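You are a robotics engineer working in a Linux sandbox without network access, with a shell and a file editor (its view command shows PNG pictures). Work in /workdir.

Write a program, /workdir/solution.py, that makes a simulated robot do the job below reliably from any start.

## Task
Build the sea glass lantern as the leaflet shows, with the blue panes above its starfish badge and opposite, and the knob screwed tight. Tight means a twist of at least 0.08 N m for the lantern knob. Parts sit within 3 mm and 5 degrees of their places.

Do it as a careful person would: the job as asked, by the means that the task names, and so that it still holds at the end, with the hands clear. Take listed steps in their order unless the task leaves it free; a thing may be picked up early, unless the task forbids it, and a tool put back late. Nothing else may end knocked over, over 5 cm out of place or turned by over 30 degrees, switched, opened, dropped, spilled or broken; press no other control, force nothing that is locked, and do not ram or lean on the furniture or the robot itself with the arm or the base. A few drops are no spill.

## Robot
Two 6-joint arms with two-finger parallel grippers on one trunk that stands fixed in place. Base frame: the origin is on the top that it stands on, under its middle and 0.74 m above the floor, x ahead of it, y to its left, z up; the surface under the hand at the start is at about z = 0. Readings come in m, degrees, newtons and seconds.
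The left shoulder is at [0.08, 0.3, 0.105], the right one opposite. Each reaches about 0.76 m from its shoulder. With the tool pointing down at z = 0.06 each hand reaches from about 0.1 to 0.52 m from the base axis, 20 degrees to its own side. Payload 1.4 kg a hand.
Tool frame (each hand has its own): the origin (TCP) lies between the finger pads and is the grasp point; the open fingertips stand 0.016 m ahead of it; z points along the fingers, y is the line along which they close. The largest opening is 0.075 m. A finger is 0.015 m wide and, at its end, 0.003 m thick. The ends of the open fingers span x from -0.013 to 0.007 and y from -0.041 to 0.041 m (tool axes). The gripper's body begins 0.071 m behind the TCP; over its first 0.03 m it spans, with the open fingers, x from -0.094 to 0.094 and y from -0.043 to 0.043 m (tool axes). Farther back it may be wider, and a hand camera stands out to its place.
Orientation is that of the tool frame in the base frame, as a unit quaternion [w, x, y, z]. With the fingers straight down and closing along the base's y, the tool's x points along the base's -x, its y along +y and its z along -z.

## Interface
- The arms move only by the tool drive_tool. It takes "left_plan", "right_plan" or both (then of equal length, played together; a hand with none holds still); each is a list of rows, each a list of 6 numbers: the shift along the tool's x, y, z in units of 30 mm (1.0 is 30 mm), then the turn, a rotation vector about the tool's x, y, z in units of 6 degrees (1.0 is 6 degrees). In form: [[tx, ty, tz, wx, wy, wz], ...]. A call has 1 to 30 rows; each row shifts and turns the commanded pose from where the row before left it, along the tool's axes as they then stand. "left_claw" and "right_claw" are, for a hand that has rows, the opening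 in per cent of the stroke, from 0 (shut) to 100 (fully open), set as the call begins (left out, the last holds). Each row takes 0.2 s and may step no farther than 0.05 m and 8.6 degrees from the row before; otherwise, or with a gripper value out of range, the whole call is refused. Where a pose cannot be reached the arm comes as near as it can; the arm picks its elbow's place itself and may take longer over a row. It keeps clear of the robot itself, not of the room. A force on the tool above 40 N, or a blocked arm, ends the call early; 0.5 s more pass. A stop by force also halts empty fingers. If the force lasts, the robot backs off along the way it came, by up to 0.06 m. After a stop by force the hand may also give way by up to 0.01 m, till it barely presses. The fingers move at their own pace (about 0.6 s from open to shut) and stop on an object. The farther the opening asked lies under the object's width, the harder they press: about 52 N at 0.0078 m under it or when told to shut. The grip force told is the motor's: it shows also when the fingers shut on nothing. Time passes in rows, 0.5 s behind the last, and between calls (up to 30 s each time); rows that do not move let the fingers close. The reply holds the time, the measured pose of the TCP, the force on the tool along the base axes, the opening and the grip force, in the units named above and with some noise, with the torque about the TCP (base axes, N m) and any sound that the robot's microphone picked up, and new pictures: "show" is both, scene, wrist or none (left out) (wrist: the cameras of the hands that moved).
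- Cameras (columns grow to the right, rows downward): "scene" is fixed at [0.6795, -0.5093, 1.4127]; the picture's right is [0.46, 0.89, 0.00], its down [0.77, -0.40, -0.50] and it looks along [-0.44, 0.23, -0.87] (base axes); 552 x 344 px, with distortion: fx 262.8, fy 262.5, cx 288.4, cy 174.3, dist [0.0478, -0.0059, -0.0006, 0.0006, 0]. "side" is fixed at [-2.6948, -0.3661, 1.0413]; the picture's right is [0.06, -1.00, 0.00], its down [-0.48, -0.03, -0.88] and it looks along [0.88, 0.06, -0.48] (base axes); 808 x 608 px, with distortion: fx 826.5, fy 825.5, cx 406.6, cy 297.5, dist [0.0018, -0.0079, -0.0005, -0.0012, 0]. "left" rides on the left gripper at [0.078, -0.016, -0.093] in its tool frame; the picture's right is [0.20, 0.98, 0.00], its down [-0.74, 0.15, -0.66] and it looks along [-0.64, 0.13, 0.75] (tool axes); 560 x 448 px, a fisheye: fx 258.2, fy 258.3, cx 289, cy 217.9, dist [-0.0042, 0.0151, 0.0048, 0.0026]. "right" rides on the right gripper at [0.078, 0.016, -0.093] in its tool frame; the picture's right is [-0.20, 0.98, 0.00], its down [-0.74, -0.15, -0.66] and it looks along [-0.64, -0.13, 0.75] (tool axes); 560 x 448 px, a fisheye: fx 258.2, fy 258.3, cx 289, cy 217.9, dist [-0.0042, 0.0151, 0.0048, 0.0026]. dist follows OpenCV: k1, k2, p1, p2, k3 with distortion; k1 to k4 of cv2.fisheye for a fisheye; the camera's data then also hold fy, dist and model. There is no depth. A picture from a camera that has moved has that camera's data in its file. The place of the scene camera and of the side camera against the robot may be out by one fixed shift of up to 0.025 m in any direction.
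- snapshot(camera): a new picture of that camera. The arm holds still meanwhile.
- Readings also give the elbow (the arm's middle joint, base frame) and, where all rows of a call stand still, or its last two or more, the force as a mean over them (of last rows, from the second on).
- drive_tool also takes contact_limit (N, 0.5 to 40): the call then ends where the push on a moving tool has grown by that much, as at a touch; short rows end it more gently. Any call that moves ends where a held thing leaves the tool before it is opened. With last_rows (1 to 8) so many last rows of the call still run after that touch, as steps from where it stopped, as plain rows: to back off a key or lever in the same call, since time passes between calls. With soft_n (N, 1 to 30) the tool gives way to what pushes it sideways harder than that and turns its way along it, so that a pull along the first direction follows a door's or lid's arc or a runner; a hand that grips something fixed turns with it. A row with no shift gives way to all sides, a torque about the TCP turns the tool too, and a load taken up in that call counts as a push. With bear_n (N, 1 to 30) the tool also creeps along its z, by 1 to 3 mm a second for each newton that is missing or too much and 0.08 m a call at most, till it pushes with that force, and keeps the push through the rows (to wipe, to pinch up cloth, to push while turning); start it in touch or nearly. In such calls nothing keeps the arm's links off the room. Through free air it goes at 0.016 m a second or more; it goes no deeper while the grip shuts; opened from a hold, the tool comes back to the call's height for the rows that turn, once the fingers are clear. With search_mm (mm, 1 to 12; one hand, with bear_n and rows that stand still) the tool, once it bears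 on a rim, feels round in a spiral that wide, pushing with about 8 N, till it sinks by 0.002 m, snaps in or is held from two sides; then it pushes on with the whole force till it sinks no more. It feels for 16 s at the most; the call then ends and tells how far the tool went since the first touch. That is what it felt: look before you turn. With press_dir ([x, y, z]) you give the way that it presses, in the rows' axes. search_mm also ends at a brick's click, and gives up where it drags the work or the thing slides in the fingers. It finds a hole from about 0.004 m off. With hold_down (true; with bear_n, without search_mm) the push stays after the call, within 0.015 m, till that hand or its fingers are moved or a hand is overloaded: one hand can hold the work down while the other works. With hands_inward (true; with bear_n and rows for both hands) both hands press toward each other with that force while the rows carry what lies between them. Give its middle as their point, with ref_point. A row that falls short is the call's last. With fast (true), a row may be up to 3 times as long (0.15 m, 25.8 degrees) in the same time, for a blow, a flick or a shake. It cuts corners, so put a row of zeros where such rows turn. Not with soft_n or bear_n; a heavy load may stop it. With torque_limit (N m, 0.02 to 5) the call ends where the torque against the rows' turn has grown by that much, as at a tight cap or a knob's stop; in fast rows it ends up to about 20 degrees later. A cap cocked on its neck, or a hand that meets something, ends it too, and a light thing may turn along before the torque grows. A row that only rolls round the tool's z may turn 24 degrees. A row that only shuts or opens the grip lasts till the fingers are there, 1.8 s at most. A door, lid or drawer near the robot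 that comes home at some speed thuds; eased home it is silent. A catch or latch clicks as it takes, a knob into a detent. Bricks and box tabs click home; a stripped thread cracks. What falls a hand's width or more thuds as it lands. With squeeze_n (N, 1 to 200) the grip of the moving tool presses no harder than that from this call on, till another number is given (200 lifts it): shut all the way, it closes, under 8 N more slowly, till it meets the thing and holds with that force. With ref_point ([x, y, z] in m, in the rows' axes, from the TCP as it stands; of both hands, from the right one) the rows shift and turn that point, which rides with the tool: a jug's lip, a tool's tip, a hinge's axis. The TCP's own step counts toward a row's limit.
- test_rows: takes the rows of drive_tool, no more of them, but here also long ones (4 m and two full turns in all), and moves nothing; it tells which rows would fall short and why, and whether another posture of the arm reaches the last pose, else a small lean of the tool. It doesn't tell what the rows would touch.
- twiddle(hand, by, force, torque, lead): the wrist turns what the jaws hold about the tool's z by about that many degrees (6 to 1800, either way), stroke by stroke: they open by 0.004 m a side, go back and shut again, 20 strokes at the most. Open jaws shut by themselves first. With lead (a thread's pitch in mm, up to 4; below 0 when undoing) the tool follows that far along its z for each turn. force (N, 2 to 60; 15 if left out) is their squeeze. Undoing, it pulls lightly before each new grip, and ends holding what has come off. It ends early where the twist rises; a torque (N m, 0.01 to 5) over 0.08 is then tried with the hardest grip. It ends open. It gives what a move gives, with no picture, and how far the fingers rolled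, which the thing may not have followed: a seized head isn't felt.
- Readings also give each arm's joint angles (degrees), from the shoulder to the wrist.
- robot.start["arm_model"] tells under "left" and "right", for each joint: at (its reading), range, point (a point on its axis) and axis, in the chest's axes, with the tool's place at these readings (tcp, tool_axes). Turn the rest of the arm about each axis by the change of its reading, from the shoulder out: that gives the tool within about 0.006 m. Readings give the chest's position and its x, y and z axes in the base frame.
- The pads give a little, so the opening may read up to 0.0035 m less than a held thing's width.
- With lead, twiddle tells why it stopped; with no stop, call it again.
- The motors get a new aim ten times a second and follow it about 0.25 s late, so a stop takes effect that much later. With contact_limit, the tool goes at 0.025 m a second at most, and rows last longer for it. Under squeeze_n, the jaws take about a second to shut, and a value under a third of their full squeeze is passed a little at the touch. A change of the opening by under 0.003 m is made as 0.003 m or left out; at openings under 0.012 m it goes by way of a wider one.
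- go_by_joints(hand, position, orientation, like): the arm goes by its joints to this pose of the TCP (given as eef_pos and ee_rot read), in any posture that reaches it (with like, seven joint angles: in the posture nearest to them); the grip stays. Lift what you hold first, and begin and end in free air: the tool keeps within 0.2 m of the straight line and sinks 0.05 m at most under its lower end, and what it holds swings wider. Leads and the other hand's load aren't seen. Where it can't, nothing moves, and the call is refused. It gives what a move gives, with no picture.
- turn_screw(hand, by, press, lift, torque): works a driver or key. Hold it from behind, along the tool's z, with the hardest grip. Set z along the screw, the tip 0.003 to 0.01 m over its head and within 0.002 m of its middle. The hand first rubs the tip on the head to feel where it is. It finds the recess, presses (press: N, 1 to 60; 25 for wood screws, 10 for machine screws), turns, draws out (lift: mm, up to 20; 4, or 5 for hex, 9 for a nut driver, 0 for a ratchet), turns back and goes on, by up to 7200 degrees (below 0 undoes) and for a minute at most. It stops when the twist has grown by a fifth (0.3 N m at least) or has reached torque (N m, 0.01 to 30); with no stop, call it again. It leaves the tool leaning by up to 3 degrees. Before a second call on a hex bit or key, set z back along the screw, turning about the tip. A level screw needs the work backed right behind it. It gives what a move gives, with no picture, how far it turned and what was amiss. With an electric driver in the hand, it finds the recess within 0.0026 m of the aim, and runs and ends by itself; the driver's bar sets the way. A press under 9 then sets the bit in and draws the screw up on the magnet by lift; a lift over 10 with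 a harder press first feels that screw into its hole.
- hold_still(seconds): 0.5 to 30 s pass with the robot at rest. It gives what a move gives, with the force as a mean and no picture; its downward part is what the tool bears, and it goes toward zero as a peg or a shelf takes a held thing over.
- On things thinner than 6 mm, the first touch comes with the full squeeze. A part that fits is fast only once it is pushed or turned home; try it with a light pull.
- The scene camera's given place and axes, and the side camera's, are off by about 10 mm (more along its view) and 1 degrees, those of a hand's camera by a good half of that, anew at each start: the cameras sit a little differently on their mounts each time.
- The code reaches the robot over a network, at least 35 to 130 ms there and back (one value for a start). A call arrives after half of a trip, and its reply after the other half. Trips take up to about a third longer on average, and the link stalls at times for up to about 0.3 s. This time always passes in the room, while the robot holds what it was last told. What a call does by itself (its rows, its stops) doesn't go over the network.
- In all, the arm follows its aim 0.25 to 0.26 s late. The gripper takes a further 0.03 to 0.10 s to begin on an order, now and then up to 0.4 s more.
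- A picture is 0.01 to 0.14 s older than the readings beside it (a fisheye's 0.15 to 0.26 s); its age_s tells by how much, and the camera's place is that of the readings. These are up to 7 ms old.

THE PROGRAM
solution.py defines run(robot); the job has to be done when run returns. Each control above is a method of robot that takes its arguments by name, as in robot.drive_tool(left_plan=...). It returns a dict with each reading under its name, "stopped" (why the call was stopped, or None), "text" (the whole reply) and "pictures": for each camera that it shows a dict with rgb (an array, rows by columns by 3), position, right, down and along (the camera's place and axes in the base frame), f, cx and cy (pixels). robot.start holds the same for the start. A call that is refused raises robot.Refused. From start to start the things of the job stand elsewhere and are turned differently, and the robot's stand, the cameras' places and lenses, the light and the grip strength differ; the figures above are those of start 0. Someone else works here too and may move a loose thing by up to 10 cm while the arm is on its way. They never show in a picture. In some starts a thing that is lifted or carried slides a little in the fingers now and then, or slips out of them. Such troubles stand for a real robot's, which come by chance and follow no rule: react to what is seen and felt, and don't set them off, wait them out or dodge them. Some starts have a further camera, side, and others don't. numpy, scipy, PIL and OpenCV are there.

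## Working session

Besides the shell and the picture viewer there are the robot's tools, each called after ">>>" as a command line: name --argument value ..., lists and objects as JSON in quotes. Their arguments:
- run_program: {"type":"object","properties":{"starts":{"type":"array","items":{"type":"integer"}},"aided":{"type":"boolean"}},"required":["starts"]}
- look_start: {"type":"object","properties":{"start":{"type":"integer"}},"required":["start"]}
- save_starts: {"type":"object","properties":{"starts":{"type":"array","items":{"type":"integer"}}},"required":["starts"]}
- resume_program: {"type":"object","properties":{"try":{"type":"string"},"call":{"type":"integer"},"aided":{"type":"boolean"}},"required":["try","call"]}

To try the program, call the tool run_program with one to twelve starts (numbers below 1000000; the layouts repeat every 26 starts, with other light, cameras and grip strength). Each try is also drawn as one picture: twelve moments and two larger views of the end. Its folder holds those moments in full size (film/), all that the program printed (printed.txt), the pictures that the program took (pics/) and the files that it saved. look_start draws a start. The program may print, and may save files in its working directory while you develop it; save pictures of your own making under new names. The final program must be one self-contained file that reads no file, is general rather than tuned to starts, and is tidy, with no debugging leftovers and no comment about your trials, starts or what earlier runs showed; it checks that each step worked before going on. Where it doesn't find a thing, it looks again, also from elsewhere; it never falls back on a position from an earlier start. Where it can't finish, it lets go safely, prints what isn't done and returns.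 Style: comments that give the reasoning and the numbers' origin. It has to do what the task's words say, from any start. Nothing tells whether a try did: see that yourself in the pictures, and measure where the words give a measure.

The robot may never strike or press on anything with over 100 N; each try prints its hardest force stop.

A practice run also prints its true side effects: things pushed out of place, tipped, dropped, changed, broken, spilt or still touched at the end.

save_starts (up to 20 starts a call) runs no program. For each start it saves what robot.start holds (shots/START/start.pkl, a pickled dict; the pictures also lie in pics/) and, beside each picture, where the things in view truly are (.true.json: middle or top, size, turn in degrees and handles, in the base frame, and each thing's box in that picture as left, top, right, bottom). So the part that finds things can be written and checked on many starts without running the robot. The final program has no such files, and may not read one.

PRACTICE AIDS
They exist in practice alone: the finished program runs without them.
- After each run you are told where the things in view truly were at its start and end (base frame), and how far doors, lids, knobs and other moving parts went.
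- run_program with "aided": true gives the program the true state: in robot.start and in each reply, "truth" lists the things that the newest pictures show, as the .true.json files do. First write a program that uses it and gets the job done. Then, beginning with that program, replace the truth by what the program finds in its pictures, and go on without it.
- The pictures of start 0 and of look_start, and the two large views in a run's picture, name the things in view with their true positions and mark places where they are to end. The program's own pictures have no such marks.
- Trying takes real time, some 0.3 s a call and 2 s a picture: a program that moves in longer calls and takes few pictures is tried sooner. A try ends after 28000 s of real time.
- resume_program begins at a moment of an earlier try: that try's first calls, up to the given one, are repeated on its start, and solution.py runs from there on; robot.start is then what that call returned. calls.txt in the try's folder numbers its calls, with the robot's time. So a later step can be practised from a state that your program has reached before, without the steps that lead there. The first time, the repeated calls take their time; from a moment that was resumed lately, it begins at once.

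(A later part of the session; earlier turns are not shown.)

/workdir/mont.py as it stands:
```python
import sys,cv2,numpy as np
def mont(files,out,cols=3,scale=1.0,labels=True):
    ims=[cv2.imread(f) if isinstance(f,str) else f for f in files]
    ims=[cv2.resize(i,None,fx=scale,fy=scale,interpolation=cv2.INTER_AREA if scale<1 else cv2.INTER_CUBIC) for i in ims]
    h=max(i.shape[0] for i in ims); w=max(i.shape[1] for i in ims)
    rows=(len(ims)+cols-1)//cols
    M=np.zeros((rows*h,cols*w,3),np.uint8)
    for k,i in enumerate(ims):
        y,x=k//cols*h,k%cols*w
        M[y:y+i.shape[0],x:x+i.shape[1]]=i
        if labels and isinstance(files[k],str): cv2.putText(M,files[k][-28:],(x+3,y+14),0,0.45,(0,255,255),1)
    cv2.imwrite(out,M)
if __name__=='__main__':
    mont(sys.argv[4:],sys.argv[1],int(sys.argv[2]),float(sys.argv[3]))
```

>>> run_program --starts '[0,3,4,10,11,16,18,19,20,21,22,25]'

```text
start 0: the program ran to its end; ended at 16 s after 7 calls; force stops 0; side effects: none; picture: runs/007_start0/film.png
truly, at the start (base frame, m): lantern post middle [0.587, -0.454, 0.069], turned -45.0 degrees; lantern post middle [0.626, -0.414, 0.069], turned -45.0 degrees; lantern post middle [0.666, -0.375, 0.069], turned -45.0 degrees; lantern post middle [0.706, -0.335, 0.069], turned -45.0 degrees; blue mosaic pane middle [0.253, 0.117, 0.055], turned -45.0 degrees; green mosaic pane middle [0.134, -0.001, 0.055], turned -45.0 degrees; green mosaic pane middle [0.214, 0.078, 0.055], turned -45.0 degrees; blue mosaic pane middle [0.174, 0.038, 0.055], turned -45.0 degrees; brass candle holder middle [0.209, -0.063, 0.019], turned -45.0 degrees; battery candle middle [0.26, -0.115, 0.037], turned -45.0 degrees; lantern top frame middle [0.319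, -0.004, 0.013], turned -45.0 degrees; lantern roof middle [0.576, -0.265, 0.039], turned -45.0 degrees; lantern knob middle [0.415, -0.378, 0.014], turned -37.0 degrees; lantern base middle [0.398, -0.175, 0.019], turned -45.0 degrees; lantern post board middle [0.578, -0.327, 0.012], turned -45.0 degrees; lantern pane board middle [0.246, 0.006, 0.011], turned -45.0 degrees
truly, at the end (base frame, m): lantern post middle [0.587, -0.454, 0.069], turned -45.0 degrees; lantern post middle [0.626, -0.414, 0.069], turned -45.0 degrees; lantern post middle [0.666, -0.375, 0.069], turned -45.0 degrees; lantern post middle [0.706, -0.335, 0.069], turned -45.0 degrees; blue mosaic pane middle [0.253, 0.117, 0.055], turned -45.0 degrees; green mosaic pane middle [0.134, -0.001, 0.055], turned -45.0 degrees; green mosaic pane middle [0.214, 0.078, 0.055], turned -45.0 degrees; blue mosaic pane middle [0.174, 0.038, 0.055], turned -45.0 degrees; brass candle holder middle [0.209, -0.063, 0.019], turned -45.0 degrees; battery candle middle [0.26, -0.115, 0.037], turned -45.0 degrees; lantern top frame middle [0.319, -0.004, 0.013], turned -45.0 degrees; lantern roof middle [0.576, -0.265, 0.039], turned -45.0 degrees; lantern knob middle [0.415, -0.378, 0.014], turned -37.0 degrees; lantern post board middle [0.578, -0.327, 0.012], turned -45.0 degrees; lantern base middle [0.398, -0.175, 0.019], turned -45.0 degrees; lantern pane board middle [0.246, 0.006, 0.011], turned -45.0 degrees

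start 3: the program ran to its end; ended at 16 s after 7 calls; force stops 0; side effects: none; picture: runs/007_start3/film.png
truly, at the start (base frame, m): lantern post middle [0.587, -0.454, 0.069], turned -45.0 degrees; lantern post middle [0.626, -0.414, 0.069], turned -45.0 degrees; lantern post middle [0.666, -0.375, 0.069], turned -45.0 degrees; lantern post middle [0.706, -0.335, 0.069], turned -45.0 degrees; blue mosaic pane middle [0.253, 0.117, 0.055], turned -45.0 degrees; green mosaic pane middle [0.134, -0.001, 0.055], turned -45.0 degrees; green mosaic pane middle [0.214, 0.078, 0.055], turned -45.0 degrees; blue mosaic pane middle [0.174, 0.038, 0.055], turned -45.0 degrees; brass candle holder middle [0.209, -0.063, 0.019], turned -45.0 degrees; battery candle middle [0.207, -0.188, 0.019], turned 141.0 degrees; lantern top frame middle [0.319, -0.004, 0.013], turned -45.0 degrees; lantern roof middle [0.538, -0.315, 0.039], turned 133.0 degrees; lantern knob middle [0.399, -0.407, 0.016], turned -62.0 degrees; lantern base middle [0.398, -0.175, 0.019], turned -45.0 degrees; lantern post board middle [0.578, -0.327, 0.012], turned -45.0 degrees; lantern pane board middle [0.246, 0.006, 0.011], turned -45.0 degrees
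truly, at the end (base frame, m): lantern post middle [0.587, -0.454, 0.069], turned -45.0 degrees; lantern post middle [0.626, -0.414, 0.069], turned -45.0 degrees; lantern post middle [0.666, -0.375, 0.069], turned -45.0 degrees; lantern post middle [0.706, -0.335, 0.069], turned -45.0 degrees; blue mosaic pane middle [0.253, 0.117, 0.055], turned -45.0 degrees; green mosaic pane middle [0.134, -0.001, 0.055], turned -45.0 degrees; green mosaic pane middle [0.214, 0.078, 0.055], turned -45.0 degrees; blue mosaic pane middle [0.174, 0.038, 0.055], turned -45.0 degrees; brass candle holder middle [0.209, -0.063, 0.019], turned -45.0 degrees; battery candle middle [0.207, -0.188, 0.019], turned 141.0 degrees; lantern top frame middle [0.319, -0.004, 0.013], turned -45.0 degrees; lantern roof middle [0.538, -0.315, 0.039], turned 133.0 degrees; lantern knob middle [0.399, -0.407, 0.016], turned -62.0 degrees; lantern post board middle [0.578, -0.327, 0.012], turned -45.0 degrees; lantern base middle [0.398, -0.175, 0.019], turned -45.0 degrees; lantern pane board middle [0.246, 0.006, 0.011], turned -45.0 degrees

start 4: the program ran to its end; ended at 21 s after 9 calls; force stops 0; side effects: none; picture: runs/007_start4/film.png
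truly, at the start (base frame, m): lantern post middle [0.587, -0.525, 0.069], turned -45.0 degrees; lantern post middle [0.626, -0.485, 0.069], turned -45.0 degrees; lantern post middle [0.666, -0.445, 0.069], turned -45.0 degrees; lantern post middle [0.706, -0.406, 0.069], turned -45.0 degrees; blue mosaic pane middle [0.253, 0.047, 0.055], turned -45.0 degrees; green mosaic pane middle [0.134, -0.072, 0.055], turned -45.0 degrees; green mosaic pane middle [0.214, 0.007, 0.055], turned -45.0 degrees; blue mosaic pane middle [0.174, -0.033, 0.055], turned -45.0 degrees; brass candle holder middle [0.082, -0.084, 0.017], turned -134.0 degrees; battery candle middle [0.247, -0.208, 0.037], turned 53.0 degrees; lantern top frame middle [0.319, -0.074, 0.013], turned -45.0 degrees; lantern roof middle [0.576, -0.336, 0.039], turned -45.0 degrees; lantern knob middle [0.455, -0.383, 0.024], turned -170.0 degrees; lantern pane board middle [0.246, -0.065, 0.011], turned -45.0 degrees; lantern leaflet middle [0.567, -0.03, 0.133], turned -46.0 degrees; lantern base middle [0.398, -0.245, 0.019], turned -45.0 degrees
truly, at the end (base frame, m): lantern post middle [0.587, -0.525, 0.069], turned -45.0 degrees; lantern post middle [0.626, -0.485, 0.069], turned -45.0 degrees; lantern post middle [0.666, -0.445, 0.069], turned -45.0 degrees; lantern post middle [0.706, -0.406, 0.069], turned -45.0 degrees; blue mosaic pane middle [0.253, 0.047, 0.055], turned -45.0 degrees; green mosaic pane middle [0.134, -0.072, 0.055], turned -45.0 degrees; green mosaic pane middle [0.214, 0.007, 0.055], turned -45.0 degrees; blue mosaic pane middle [0.174, -0.033, 0.055], turned -45.0 degrees; brass candle holder middle [0.082, -0.084, 0.017], turned -134.0 degrees; battery candle middle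 [0.247, -0.208, 0.037], turned 53.0 degrees; lantern top frame middle [0.319, -0.074, 0.013], turned -45.0 degrees; lantern roof middle [0.576, -0.336, 0.039], turned -45.0 degrees; lantern knob middle [0.455, -0.383, 0.024], turned -170.0 degrees; lantern base middle [0.398, -0.245, 0.019], turned -45.0 degrees; lantern post board middle [0.578, -0.397, 0.012], turned -45.0 degrees; lantern pane board middle [0.246, -0.065, 0.011], turned -45.0 degrees

start 10: the program ran to its end; ended at 16 s after 7 calls; force stops 0; side effects: none; picture: runs/007_start10/film.png
truly, at the start (base frame, m): lantern post middle [0.587, -0.454, 0.069], turned -45.0 degrees; lantern post middle [0.626, -0.414, 0.069], turned -45.0 degrees; lantern post middle [0.666, -0.375, 0.069], turned -45.0 degrees; lantern post middle [0.706, -0.335, 0.069], turned -45.0 degrees; blue mosaic pane middle [0.253, 0.117, 0.055], turned -45.0 degrees; green mosaic pane middle [0.134, -0.001, 0.055], turned -45.0 degrees; green mosaic pane middle [0.214, 0.078, 0.055], turned -45.0 degrees; blue mosaic pane middle [0.174, 0.038, 0.055], turned -45.0 degrees; brass candle holder middle [0.209, -0.063, 0.019], turned -45.0 degrees; battery candle middle [0.26, -0.115, 0.037], turned -45.0 degrees; lantern top frame middle [0.303, -0.006, 0.013], turned 132.0 degrees; lantern roof middle [0.576, -0.265, 0.039], turned -45.0 degrees; lantern knob middle [0.407, -0.398, 0.016], turned -76.0 degrees; lantern base middle [0.398, -0.175, 0.019], turned -45.0 degrees; lantern post board middle [0.578, -0.327, 0.012], turned -45.0 degrees; lantern pane board middle [0.246, 0.006, 0.011], turned -45.0 degrees
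truly, at the end (base frame, m): lantern post middle [0.587, -0.454, 0.069], turned -45.0 degrees; lantern post middle [0.626, -0.414, 0.069], turned -45.0 degrees; lantern post middle [0.666, -0.375, 0.069], turned -45.0 degrees; lantern post middle [0.706, -0.335, 0.069], turned -45.0 degrees; blue mosaic pane middle [0.253, 0.117, 0.055], turned -45.0 degrees; green mosaic pane middle [0.134, -0.001, 0.055], turned -45.0 degrees; green mosaic pane middle [0.214, 0.078, 0.055], turned -45.0 degrees; blue mosaic pane middle [0.174, 0.038, 0.055], turned -45.0 degrees; brass candle holder middle [0.209, -0.063, 0.019], turned -45.0 degrees; battery candle middle [0.26, -0.115, 0.037], turned -45.0 degrees; lantern top frame middle [0.303, -0.006, 0.013], turned 132.0 degrees; lantern roof middle [0.576, -0.265, 0.039], turned -45.0 degrees; lantern knob middle [0.407, -0.398, 0.016], turned -76.0 degrees; lantern post board middle [0.578, -0.327, 0.012], turned -45.0 degrees; lantern base middle [0.398, -0.175, 0.019], turned -45.0 degrees; lantern pane board middle [0.246, 0.006, 0.011], turned -45.0 degrees

start 11: the program ran to its end; ended at 16 s after 7 calls; force stops 0; side effects: none; picture: runs/007_start11/film.png
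truly, at the start (base frame, m): lantern post middle [0.587, -0.454, 0.069], turned -45.0 degrees; lantern post middle [0.626, -0.414, 0.069], turned -45.0 degrees; lantern post middle [0.666, -0.375, 0.069], turned -45.0 degrees; lantern post middle [0.706, -0.335, 0.069], turned -45.0 degrees; blue mosaic pane middle [0.253, 0.117, 0.055], turned -45.0 degrees; green mosaic pane middle [0.134, -0.001, 0.055], turned -45.0 degrees; green mosaic pane middle [0.214, 0.078, 0.055], turned -45.0 degrees; blue mosaic pane middle [0.174, 0.038, 0.055], turned -45.0 degrees; battery candle middle [0.21, -0.151, 0.033], turned 115.0 degrees; lantern top frame middle [0.32, -0.032, 0.013], turned -131.0 degrees; lantern roof middle [0.576, -0.265, 0.039], turned -45.0 degrees; lantern knob middle [0.451, -0.363, 0.024], turned -39.0 degrees; lantern base middle [0.398, -0.175, 0.019], turned -45.0 degrees; lantern post board middle [0.578, -0.327, 0.012], turned -45.0 degrees; lantern pane board middle [0.246, 0.006, 0.011], turned -45.0 degrees; lantern leaflet middle [0.612, -0.005, 0.133], turned -46.0 degrees
truly, at the end (base frame, m): lantern post middle [0.587, -0.454, 0.069], turned -45.0 degrees; lantern post middle [0.626, -0.414, 0.069], turned -45.0 degrees; lantern post middle [0.666, -0.375, 0.069], turned -45.0 degrees; lantern post middle [0.706, -0.335, 0.069], turned -45.0 degrees; blue mosaic pane middle [0.253, 0.117, 0.055], turned -45.0 degrees; green mosaic pane middle [0.134, -0.001, 0.055], turned -45.0 degrees; green mosaic pane middle [0.214, 0.078, 0.055], turned -45.0 degrees; blue mosaic pane middle [0.174, 0.038, 0.055], turned -45.0 degrees; battery candle middle [0.21, -0.151, 0.033], turned 115.0 degrees; lantern top frame middle [0.32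, -0.032, 0.013], turned -131.0 degrees; lantern roof middle [0.576, -0.265, 0.039], turned -45.0 degrees; lantern knob middle [0.451, -0.363, 0.024], turned -39.0 degrees; lantern post board middle [0.578, -0.327, 0.012], turned -45.0 degrees; lantern base middle [0.398, -0.175, 0.019], turned -45.0 degrees; lantern pane board middle [0.246, 0.006, 0.011], turned -45.0 degrees; lantern leaflet middle [0.612, -0.005, 0.133], turned -46.0 degrees

start 16: the program ran to its end; ended at 16 s after 7 calls; force stops 0; side effects: none; picture: runs/007_start16/film.png
truly, at the start (base frame, m): lantern post middle [0.587, -0.454, 0.069], turned -45.0 degrees; lantern post middle [0.626, -0.414, 0.069], turned -45.0 degrees; lantern post middle [0.666, -0.375, 0.069], turned -45.0 degrees; lantern post middle [0.706, -0.335, 0.069], turned -45.0 degrees; blue mosaic pane middle [0.253, 0.117, 0.055], turned -45.0 degrees; green mosaic pane middle [0.134, -0.001, 0.055], turned -45.0 degrees; green mosaic pane middle [0.214, 0.078, 0.055], turned -45.0 degrees; blue mosaic pane middle [0.174, 0.038, 0.055], turned -45.0 degrees; brass candle holder middle [0.209, -0.063, 0.019], turned -45.0 degrees; battery candle middle [0.237, -0.211, 0.019], turned -39.0 degrees; lantern top frame middle [0.319, -0.004, 0.013], turned -45.0 degrees; lantern roof middle [0.576, -0.265, 0.039], turned -45.0 degrees; lantern knob middle [0.496, -0.381, 0.024], turned -83.0 degrees; lantern base middle [0.398, -0.175, 0.019], turned -45.0 degrees; lantern post board middle [0.578, -0.327, 0.012], turned -45.0 degrees; nautilus plaque middle [0.37, -0.203, -0.147], turned -45.0 degrees
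truly, at the end (base frame, m): lantern post middle [0.587, -0.454, 0.069], turned -45.0 degrees; lantern post middle [0.626, -0.414, 0.069], turned -45.0 degrees; lantern post middle [0.666, -0.375, 0.069], turned -45.0 degrees; lantern post middle [0.706, -0.335, 0.069], turned -45.0 degrees; blue mosaic pane middle [0.253, 0.117, 0.055], turned -45.0 degrees; green mosaic pane middle [0.134, -0.001, 0.055], turned -45.0 degrees; green mosaic pane middle [0.214, 0.078, 0.055], turned -45.0 degrees; blue mosaic pane middle [0.174, 0.038, 0.055], turned -45.0 degrees; brass candle holder middle [0.209, -0.063, 0.019], turned -45.0 degrees; battery candle middle [0.237, -0.211, 0.019], turned -39.0 degrees; lantern top frame middle [0.319, -0.004, 0.013], turned -45.0 degrees; lantern roof middle [0.576, -0.265, 0.039], turned -45.0 degrees; lantern knob middle [0.496, -0.381, 0.024], turned -83.0 degrees; lantern post board middle [0.578, -0.327, 0.012], turned -45.0 degrees; lantern base middle [0.398, -0.175, 0.019], turned -45.0 degrees; lantern pane board middle [0.246, 0.006, 0.011], turned -45.0 degrees

start 18: the program ran to its end; ended at 16 s after 7 calls; force stops 0; side effects: none; picture: runs/007_start18/film.png
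truly, at the start (base frame, m): lantern post middle [0.587, -0.454, 0.069], turned -45.0 degrees; lantern post middle [0.626, -0.414, 0.069], turned -45.0 degrees; lantern post middle [0.666, -0.375, 0.069], turned -45.0 degrees; lantern post middle [0.706, -0.335, 0.069], turned -45.0 degrees; blue mosaic pane middle [0.253, 0.117, 0.055], turned -45.0 degrees; green mosaic pane middle [0.134, -0.001, 0.055], turned -45.0 degrees; green mosaic pane middle [0.214, 0.078, 0.055], turned -45.0 degrees; blue mosaic pane middle [0.174, 0.038, 0.055], turned -45.0 degrees; brass candle holder middle [0.175, -0.097, 0.019], turned 68.0 degrees; battery candle middle [0.26, -0.115, 0.037], turned -45.0 degrees; lantern top frame middle [0.319, -0.004, 0.013], turned -45.0 degrees; lantern roof middle [0.576, -0.265, 0.039], turned -45.0 degrees; lantern knob middle [0.431, -0.334, 0.024], turned -22.0 degrees; lantern base middle [0.398, -0.175, 0.019], turned -45.0 degrees; lantern post board middle [0.578, -0.327, 0.012], turned -45.0 degrees; lantern pane board middle [0.246, 0.006, 0.011], turned -45.0 degrees
truly, at the end (base frame, m): lantern post middle [0.587, -0.454, 0.069], turned -45.0 degrees; lantern post middle [0.626, -0.414, 0.069], turned -45.0 degrees; lantern post middle [0.666, -0.375, 0.069], turned -45.0 degrees; lantern post middle [0.706, -0.335, 0.069], turned -45.0 degrees; blue mosaic pane middle [0.253, 0.117, 0.055], turned -45.0 degrees; green mosaic pane middle [0.134, -0.001, 0.055], turned -45.0 degrees; green mosaic pane middle [0.214, 0.078, 0.055], turned -45.0 degrees; blue mosaic pane middle [0.174, 0.038, 0.055], turned -45.0 degrees; brass candle holder middle [0.175, -0.097, 0.019], turned 68.0 degrees; battery candle middle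 [0.26, -0.115, 0.037], turned -45.0 degrees; lantern top frame middle [0.319, -0.004, 0.013], turned -45.0 degrees; lantern roof middle [0.576, -0.265, 0.039], turned -45.0 degrees; lantern knob middle [0.431, -0.334, 0.024], turned -22.0 degrees; lantern post board middle [0.578, -0.327, 0.012], turned -45.0 degrees; lantern base middle [0.398, -0.175, 0.019], turned -45.0 degrees; lantern pane board middle [0.246, 0.006, 0.011], turned -45.0 degrees

start 19: the program ran to its end; ended at 16 s after 7 calls; force stops 0; side effects: none; picture: runs/007_start19/film.png
truly, at the start (base frame, m): lantern post middle [0.587, -0.454, 0.069], turned -45.0 degrees; lantern post middle [0.626, -0.414, 0.069], turned -45.0 degrees; lantern post middle [0.666, -0.375, 0.069], turned -45.0 degrees; lantern post middle [0.706, -0.335, 0.069], turned -45.0 degrees; blue mosaic pane middle [0.253, 0.117, 0.055], turned -45.0 degrees; green mosaic pane middle [0.134, -0.001, 0.055], turned -45.0 degrees; green mosaic pane middle [0.214, 0.078, 0.055], turned -45.0 degrees; blue mosaic pane middle [0.174, 0.038, 0.055], turned -45.0 degrees; brass candle holder middle [0.261, -0.094, 0.019], turned -131.0 degrees; battery candle middle [0.185, -0.172, 0.019], turned -43.0 degrees; lantern top frame middle [0.329, 0.013, 0.013], turned 133.0 degrees; lantern roof middle [0.516, -0.307, 0.039], turned 136.0 degrees; lantern knob middle [0.394, -0.408, 0.016], turned -12.0 degrees; lantern base middle [0.398, -0.175, 0.019], turned -45.0 degrees; lantern post board middle [0.578, -0.327, 0.012], turned -45.0 degrees; lantern pane board middle [0.246, 0.006, 0.011], turned -45.0 degrees
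truly, at the end (base frame, m): lantern post middle [0.587, -0.454, 0.069], turned -45.0 degrees; lantern post middle [0.626, -0.414, 0.069], turned -45.0 degrees; lantern post middle [0.666, -0.375, 0.069], turned -45.0 degrees; lantern post middle [0.706, -0.335, 0.069], turned -45.0 degrees; blue mosaic pane middle [0.253, 0.117, 0.055], turned -45.0 degrees; green mosaic pane middle [0.134, -0.001, 0.055], turned -45.0 degrees; green mosaic pane middle [0.214, 0.078, 0.055], turned -45.0 degrees; blue mosaic pane middle [0.174, 0.038, 0.055], turned -45.0 degrees; brass candle holder middle [0.261, -0.094, 0.019], turned -131.0 degrees; battery candle middle [0.185, -0.172, 0.019], turned -43.0 degrees; lantern top frame middle [0.329, 0.013, 0.013], turned 133.0 degrees; lantern roof middle [0.516, -0.307, 0.039], turned 136.0 degrees; lantern knob middle [0.394, -0.408, 0.016], turned -12.0 degrees; lantern post board middle [0.578, -0.327, 0.012], turned -45.0 degrees; lantern base middle [0.398, -0.175, 0.019], turned -45.0 degrees; lantern pane board middle [0.246, 0.006, 0.011], turned -45.0 degrees

start 20: the program ran to its end; ended at 21 s after 9 calls; force stops 0; side effects: none; picture: runs/007_start20/film.png
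truly, at the start (base frame, m): lantern post middle [0.604, -0.468, 0.069], turned -44.0 degrees; lantern post middle [0.642, -0.427, 0.069], turned -44.0 degrees; lantern post middle [0.681, -0.387, 0.069], turned -44.0 degrees; lantern post middle [0.72, -0.346, 0.069], turned -44.0 degrees; blue mosaic pane middle [0.253, 0.117, 0.055], turned -45.0 degrees; green mosaic pane middle [0.134, -0.001, 0.055], turned -45.0 degrees; green mosaic pane middle [0.214, 0.078, 0.055], turned -45.0 degrees; blue mosaic pane middle [0.174, 0.038, 0.055], turned -45.0 degrees; brass candle holder middle [0.209, -0.063, 0.019], turned -45.0 degrees; battery candle middle [0.272, -0.108, 0.037], turned 58.0 degrees; lantern top frame middle [0.319, -0.004, 0.013], turned -45.0 degrees; lantern roof middle [0.583, -0.268, 0.039], turned 71.0 degrees; lantern knob middle [0.494, -0.406, 0.024], turned -14.0 degrees; lantern pane board middle [0.246, 0.006, 0.011], turned -45.0 degrees; lantern leaflet middle [0.605, 0.002, 0.133], turned -46.0 degrees
truly, at the end (base frame, m): lantern post middle [0.604, -0.468, 0.069], turned -44.0 degrees; lantern post middle [0.642, -0.427, 0.069], turned -44.0 degrees; lantern post middle [0.681, -0.387, 0.069], turned -44.0 degrees; lantern post middle [0.72, -0.346, 0.069], turned -44.0 degrees; blue mosaic pane middle [0.253, 0.117, 0.055], turned -45.0 degrees; green mosaic pane middle [0.134, -0.001, 0.055], turned -45.0 degrees; green mosaic pane middle [0.214, 0.078, 0.055], turned -45.0 degrees; blue mosaic pane middle [0.174, 0.038, 0.055], turned -45.0 degrees; brass candle holder middle [0.209, -0.063, 0.019], turned -45.0 degrees; battery candle middle [0.272, -0.108, 0.037], turned 58.0 degrees; lantern top frame middle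 [0.319, -0.004, 0.013], turned -45.0 degrees; lantern roof middle [0.583, -0.268, 0.039], turned 71.0 degrees; lantern knob middle [0.494, -0.406, 0.024], turned -14.0 degrees; lantern post board middle [0.592, -0.341, 0.012], turned -44.0 degrees; lantern base middle [0.398, -0.175, 0.019], turned -45.0 degrees; lantern pane board middle [0.246, 0.006, 0.011], turned -45.0 degrees

start 21: the program ran to its end; ended at 16 s after 7 calls; force stops 0; side effects: none; picture: runs/007_start21/film.png
truly, at the start (base frame, m): lantern post middle [0.605, -0.464, 0.069], turned -38.0 degrees; lantern post middle [0.64, -0.42, 0.069], turned -38.0 degrees; lantern post middle [0.675, -0.376, 0.069], turned -38.0 degrees; lantern post middle [0.709, -0.332, 0.069], turned -38.0 degrees; blue mosaic pane middle [0.253, 0.117, 0.055], turned -45.0 degrees; green mosaic pane middle [0.134, -0.001, 0.055], turned -45.0 degrees; green mosaic pane middle [0.214, 0.078, 0.055], turned -45.0 degrees; blue mosaic pane middle [0.174, 0.038, 0.055], turned -45.0 degrees; brass candle holder middle [0.209, -0.063, 0.019], turned -45.0 degrees; battery candle middle [0.254, -0.128, 0.037], turned -100.0 degrees; lantern top frame middle [0.319, -0.004, 0.013], turned -45.0 degrees; lantern roof middle [0.573, -0.278, 0.039], turned -38.0 degrees; lantern knob middle [0.463, -0.34, 0.024], turned 176.0 degrees; lantern base middle [0.398, -0.175, 0.019], turned -45.0 degrees; lantern post board middle [0.582, -0.339, 0.012], turned -38.0 degrees; lantern pane board middle [0.246, 0.006, 0.011], turned -45.0 degrees
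truly, at the end (base frame, m): lantern post middle [0.605, -0.464, 0.069], turned -38.0 degrees; lantern post middle [0.64, -0.42, 0.069], turned -38.0 degrees; lantern post middle [0.675, -0.376, 0.069], turned -38.0 degrees; lantern post middle [0.709, -0.332, 0.069], turned -38.0 degrees; blue mosaic pane middle [0.253, 0.117, 0.055], turned -45.0 degrees; green mosaic pane middle [0.134, -0.001, 0.055], turned -45.0 degrees; green mosaic pane middle [0.214, 0.078, 0.055], turned -45.0 degrees; blue mosaic pane middle [0.174, 0.038, 0.055], turned -45.0 degrees; brass candle holder middle [0.209, -0.063, 0.019], turned -45.0 degrees; battery candle middle [0.254, -0.128, 0.037], turned -100.0 degrees; lantern top frame middle [0.319, -0.004, 0.013], turned -45.0 degrees; lantern roof middle [0.573, -0.278, 0.039], turned -38.0 degrees; lantern knob middle [0.463, -0.34, 0.024], turned 176.0 degrees; lantern post board middle [0.582, -0.339, 0.012], turned -38.0 degrees; lantern base middle [0.398, -0.175, 0.019], turned -45.0 degrees; lantern pane board middle [0.246, 0.006, 0.011], turned -45.0 degrees

start 22: the program ran to its end; ended at 21 s after 9 calls; force stops 0; side effects: none; picture: runs/007_start22/film.png
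truly, at the start (base frame, m): lantern post middle [0.588, -0.528, 0.069], turned -43.0 degrees; lantern post middle [0.626, -0.487, 0.069], turned -43.0 degrees; lantern post middle [0.665, -0.447, 0.069], turned -43.0 degrees; lantern post middle [0.703, -0.406, 0.069], turned -43.0 degrees; blue mosaic pane middle [0.253, 0.047, 0.055], turned -45.0 degrees; green mosaic pane middle [0.134, -0.072, 0.055], turned -45.0 degrees; green mosaic pane middle [0.214, 0.007, 0.055], turned -45.0 degrees; blue mosaic pane middle [0.174, -0.033, 0.055], turned -45.0 degrees; brass candle holder middle [0.209, -0.134, 0.019], turned -45.0 degrees; battery candle middle [0.095, -0.108, 0.033], turned -92.0 degrees; lantern top frame middle [0.319, -0.074, 0.013], turned -45.0 degrees; lantern roof middle [0.572, -0.34, 0.039], turned -43.0 degrees; lantern knob middle [0.466, -0.416, 0.024], turned 66.0 degrees; lantern pane board middle [0.246, -0.065, 0.011], turned -45.0 degrees; lantern base middle [0.398, -0.245, 0.019], turned -45.0 degrees
truly, at the end (base frame, m): lantern post middle [0.588, -0.528, 0.069], turned -43.0 degrees; lantern post middle [0.626, -0.487, 0.069], turned -43.0 degrees; lantern post middle [0.665, -0.447, 0.069], turned -43.0 degrees; lantern post middle [0.703, -0.406, 0.069], turned -43.0 degrees; blue mosaic pane middle [0.253, 0.047, 0.055], turned -45.0 degrees; green mosaic pane middle [0.134, -0.072, 0.055], turned -45.0 degrees; green mosaic pane middle [0.214, 0.007, 0.055], turned -45.0 degrees; blue mosaic pane middle [0.174, -0.033, 0.055], turned -45.0 degrees; brass candle holder middle [0.209, -0.134, 0.019], turned -45.0 degrees; battery candle middle [0.095, -0.108, 0.033], turned -92.0 degrees; lantern top frame middle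 [0.319, -0.074, 0.013], turned -45.0 degrees; lantern roof middle [0.572, -0.34, 0.039], turned -43.0 degrees; lantern knob middle [0.466, -0.416, 0.024], turned 66.0 degrees; lantern base middle [0.398, -0.245, 0.019], turned -45.0 degrees; lantern post board middle [0.576, -0.401, 0.012], turned -43.0 degrees; lantern pane board middle [0.246, -0.065, 0.011], turned -45.0 degrees

start 25: the program ran to its end; ended at 16 s after 7 calls; force stops 0; side effects: none; picture: runs/007_start25/film.png
truly, at the start (base frame, m): lantern post middle [0.587, -0.454, 0.069], turned -45.0 degrees; lantern post middle [0.626, -0.414, 0.069], turned -45.0 degrees; lantern post middle [0.666, -0.375, 0.069], turned -45.0 degrees; lantern post middle [0.706, -0.335, 0.069], turned -45.0 degrees; blue mosaic pane middle [0.253, 0.117, 0.055], turned -45.0 degrees; green mosaic pane middle [0.134, -0.001, 0.055], turned -45.0 degrees; green mosaic pane middle [0.214, 0.078, 0.055], turned -45.0 degrees; blue mosaic pane middle [0.174, 0.038, 0.055], turned -45.0 degrees; brass candle holder middle [0.22, -0.049, 0.019], turned 143.0 degrees; battery candle middle [0.193, -0.178, 0.019], turned 139.0 degrees; lantern top frame middle [0.319, -0.004, 0.013], turned -45.0 degrees; lantern roof middle [0.611, -0.284, 0.039], turned -132.0 degrees; lantern knob middle [0.464, -0.301, 0.024], turned 22.0 degrees; lantern base middle [0.398, -0.175, 0.019], turned -45.0 degrees; lantern post board middle [0.578, -0.327, 0.012], turned -45.0 degrees; nautilus plaque middle [0.37, -0.203, -0.147], turned -45.0 degrees
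truly, at the end (base frame, m): lantern post middle [0.587, -0.454, 0.069], turned -45.0 degrees; lantern post middle [0.626, -0.414, 0.069], turned -45.0 degrees; lantern post middle [0.666, -0.375, 0.069], turned -45.0 degrees; lantern post middle [0.706, -0.335, 0.069], turned -45.0 degrees; blue mosaic pane middle [0.253, 0.117, 0.055], turned -45.0 degrees; green mosaic pane middle [0.134, -0.001, 0.055], turned -45.0 degrees; green mosaic pane middle [0.214, 0.078, 0.055], turned -45.0 degrees; blue mosaic pane middle [0.174, 0.038, 0.055], turned -45.0 degrees; brass candle holder middle [0.22, -0.049, 0.019], turned 143.0 degrees; battery candle middle [0.193, -0.178, 0.019], turned 139.0 degrees; lantern top frame middle [0.319, -0.004, 0.013], turned -45.0 degrees; lantern roof middle [0.611, -0.284, 0.039], turned -132.0 degrees; lantern knob middle [0.464, -0.301, 0.024], turned 22.0 degrees; lantern post board middle [0.578, -0.327, 0.012], turned -45.0 degrees; lantern base middle [0.398, -0.175, 0.019], turned -45.0 degrees; lantern pane board middle [0.246, 0.006, 0.011], turned -45.0 degrees
```

```bash
cd /workdir
python -c "
from mont import mont
import glob
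f=sorted(glob.glob('runs/007_start3/pics/*_right.png'))[1:]
g=sorted(glob.glob('runs/007_start4/pics/*_right.png'))[1:]
mont(f+g[1:4],'v/a.png',3,1)
S=[0,10,11,16,18,19,20,21,22,25,3,4]
mont([sorted(glob.glob(f'runs/007_start{s}/pics/*_right.png'))[2] for s in S],'v/b.png',4,0.8)
"
```

```text
(no output)
```

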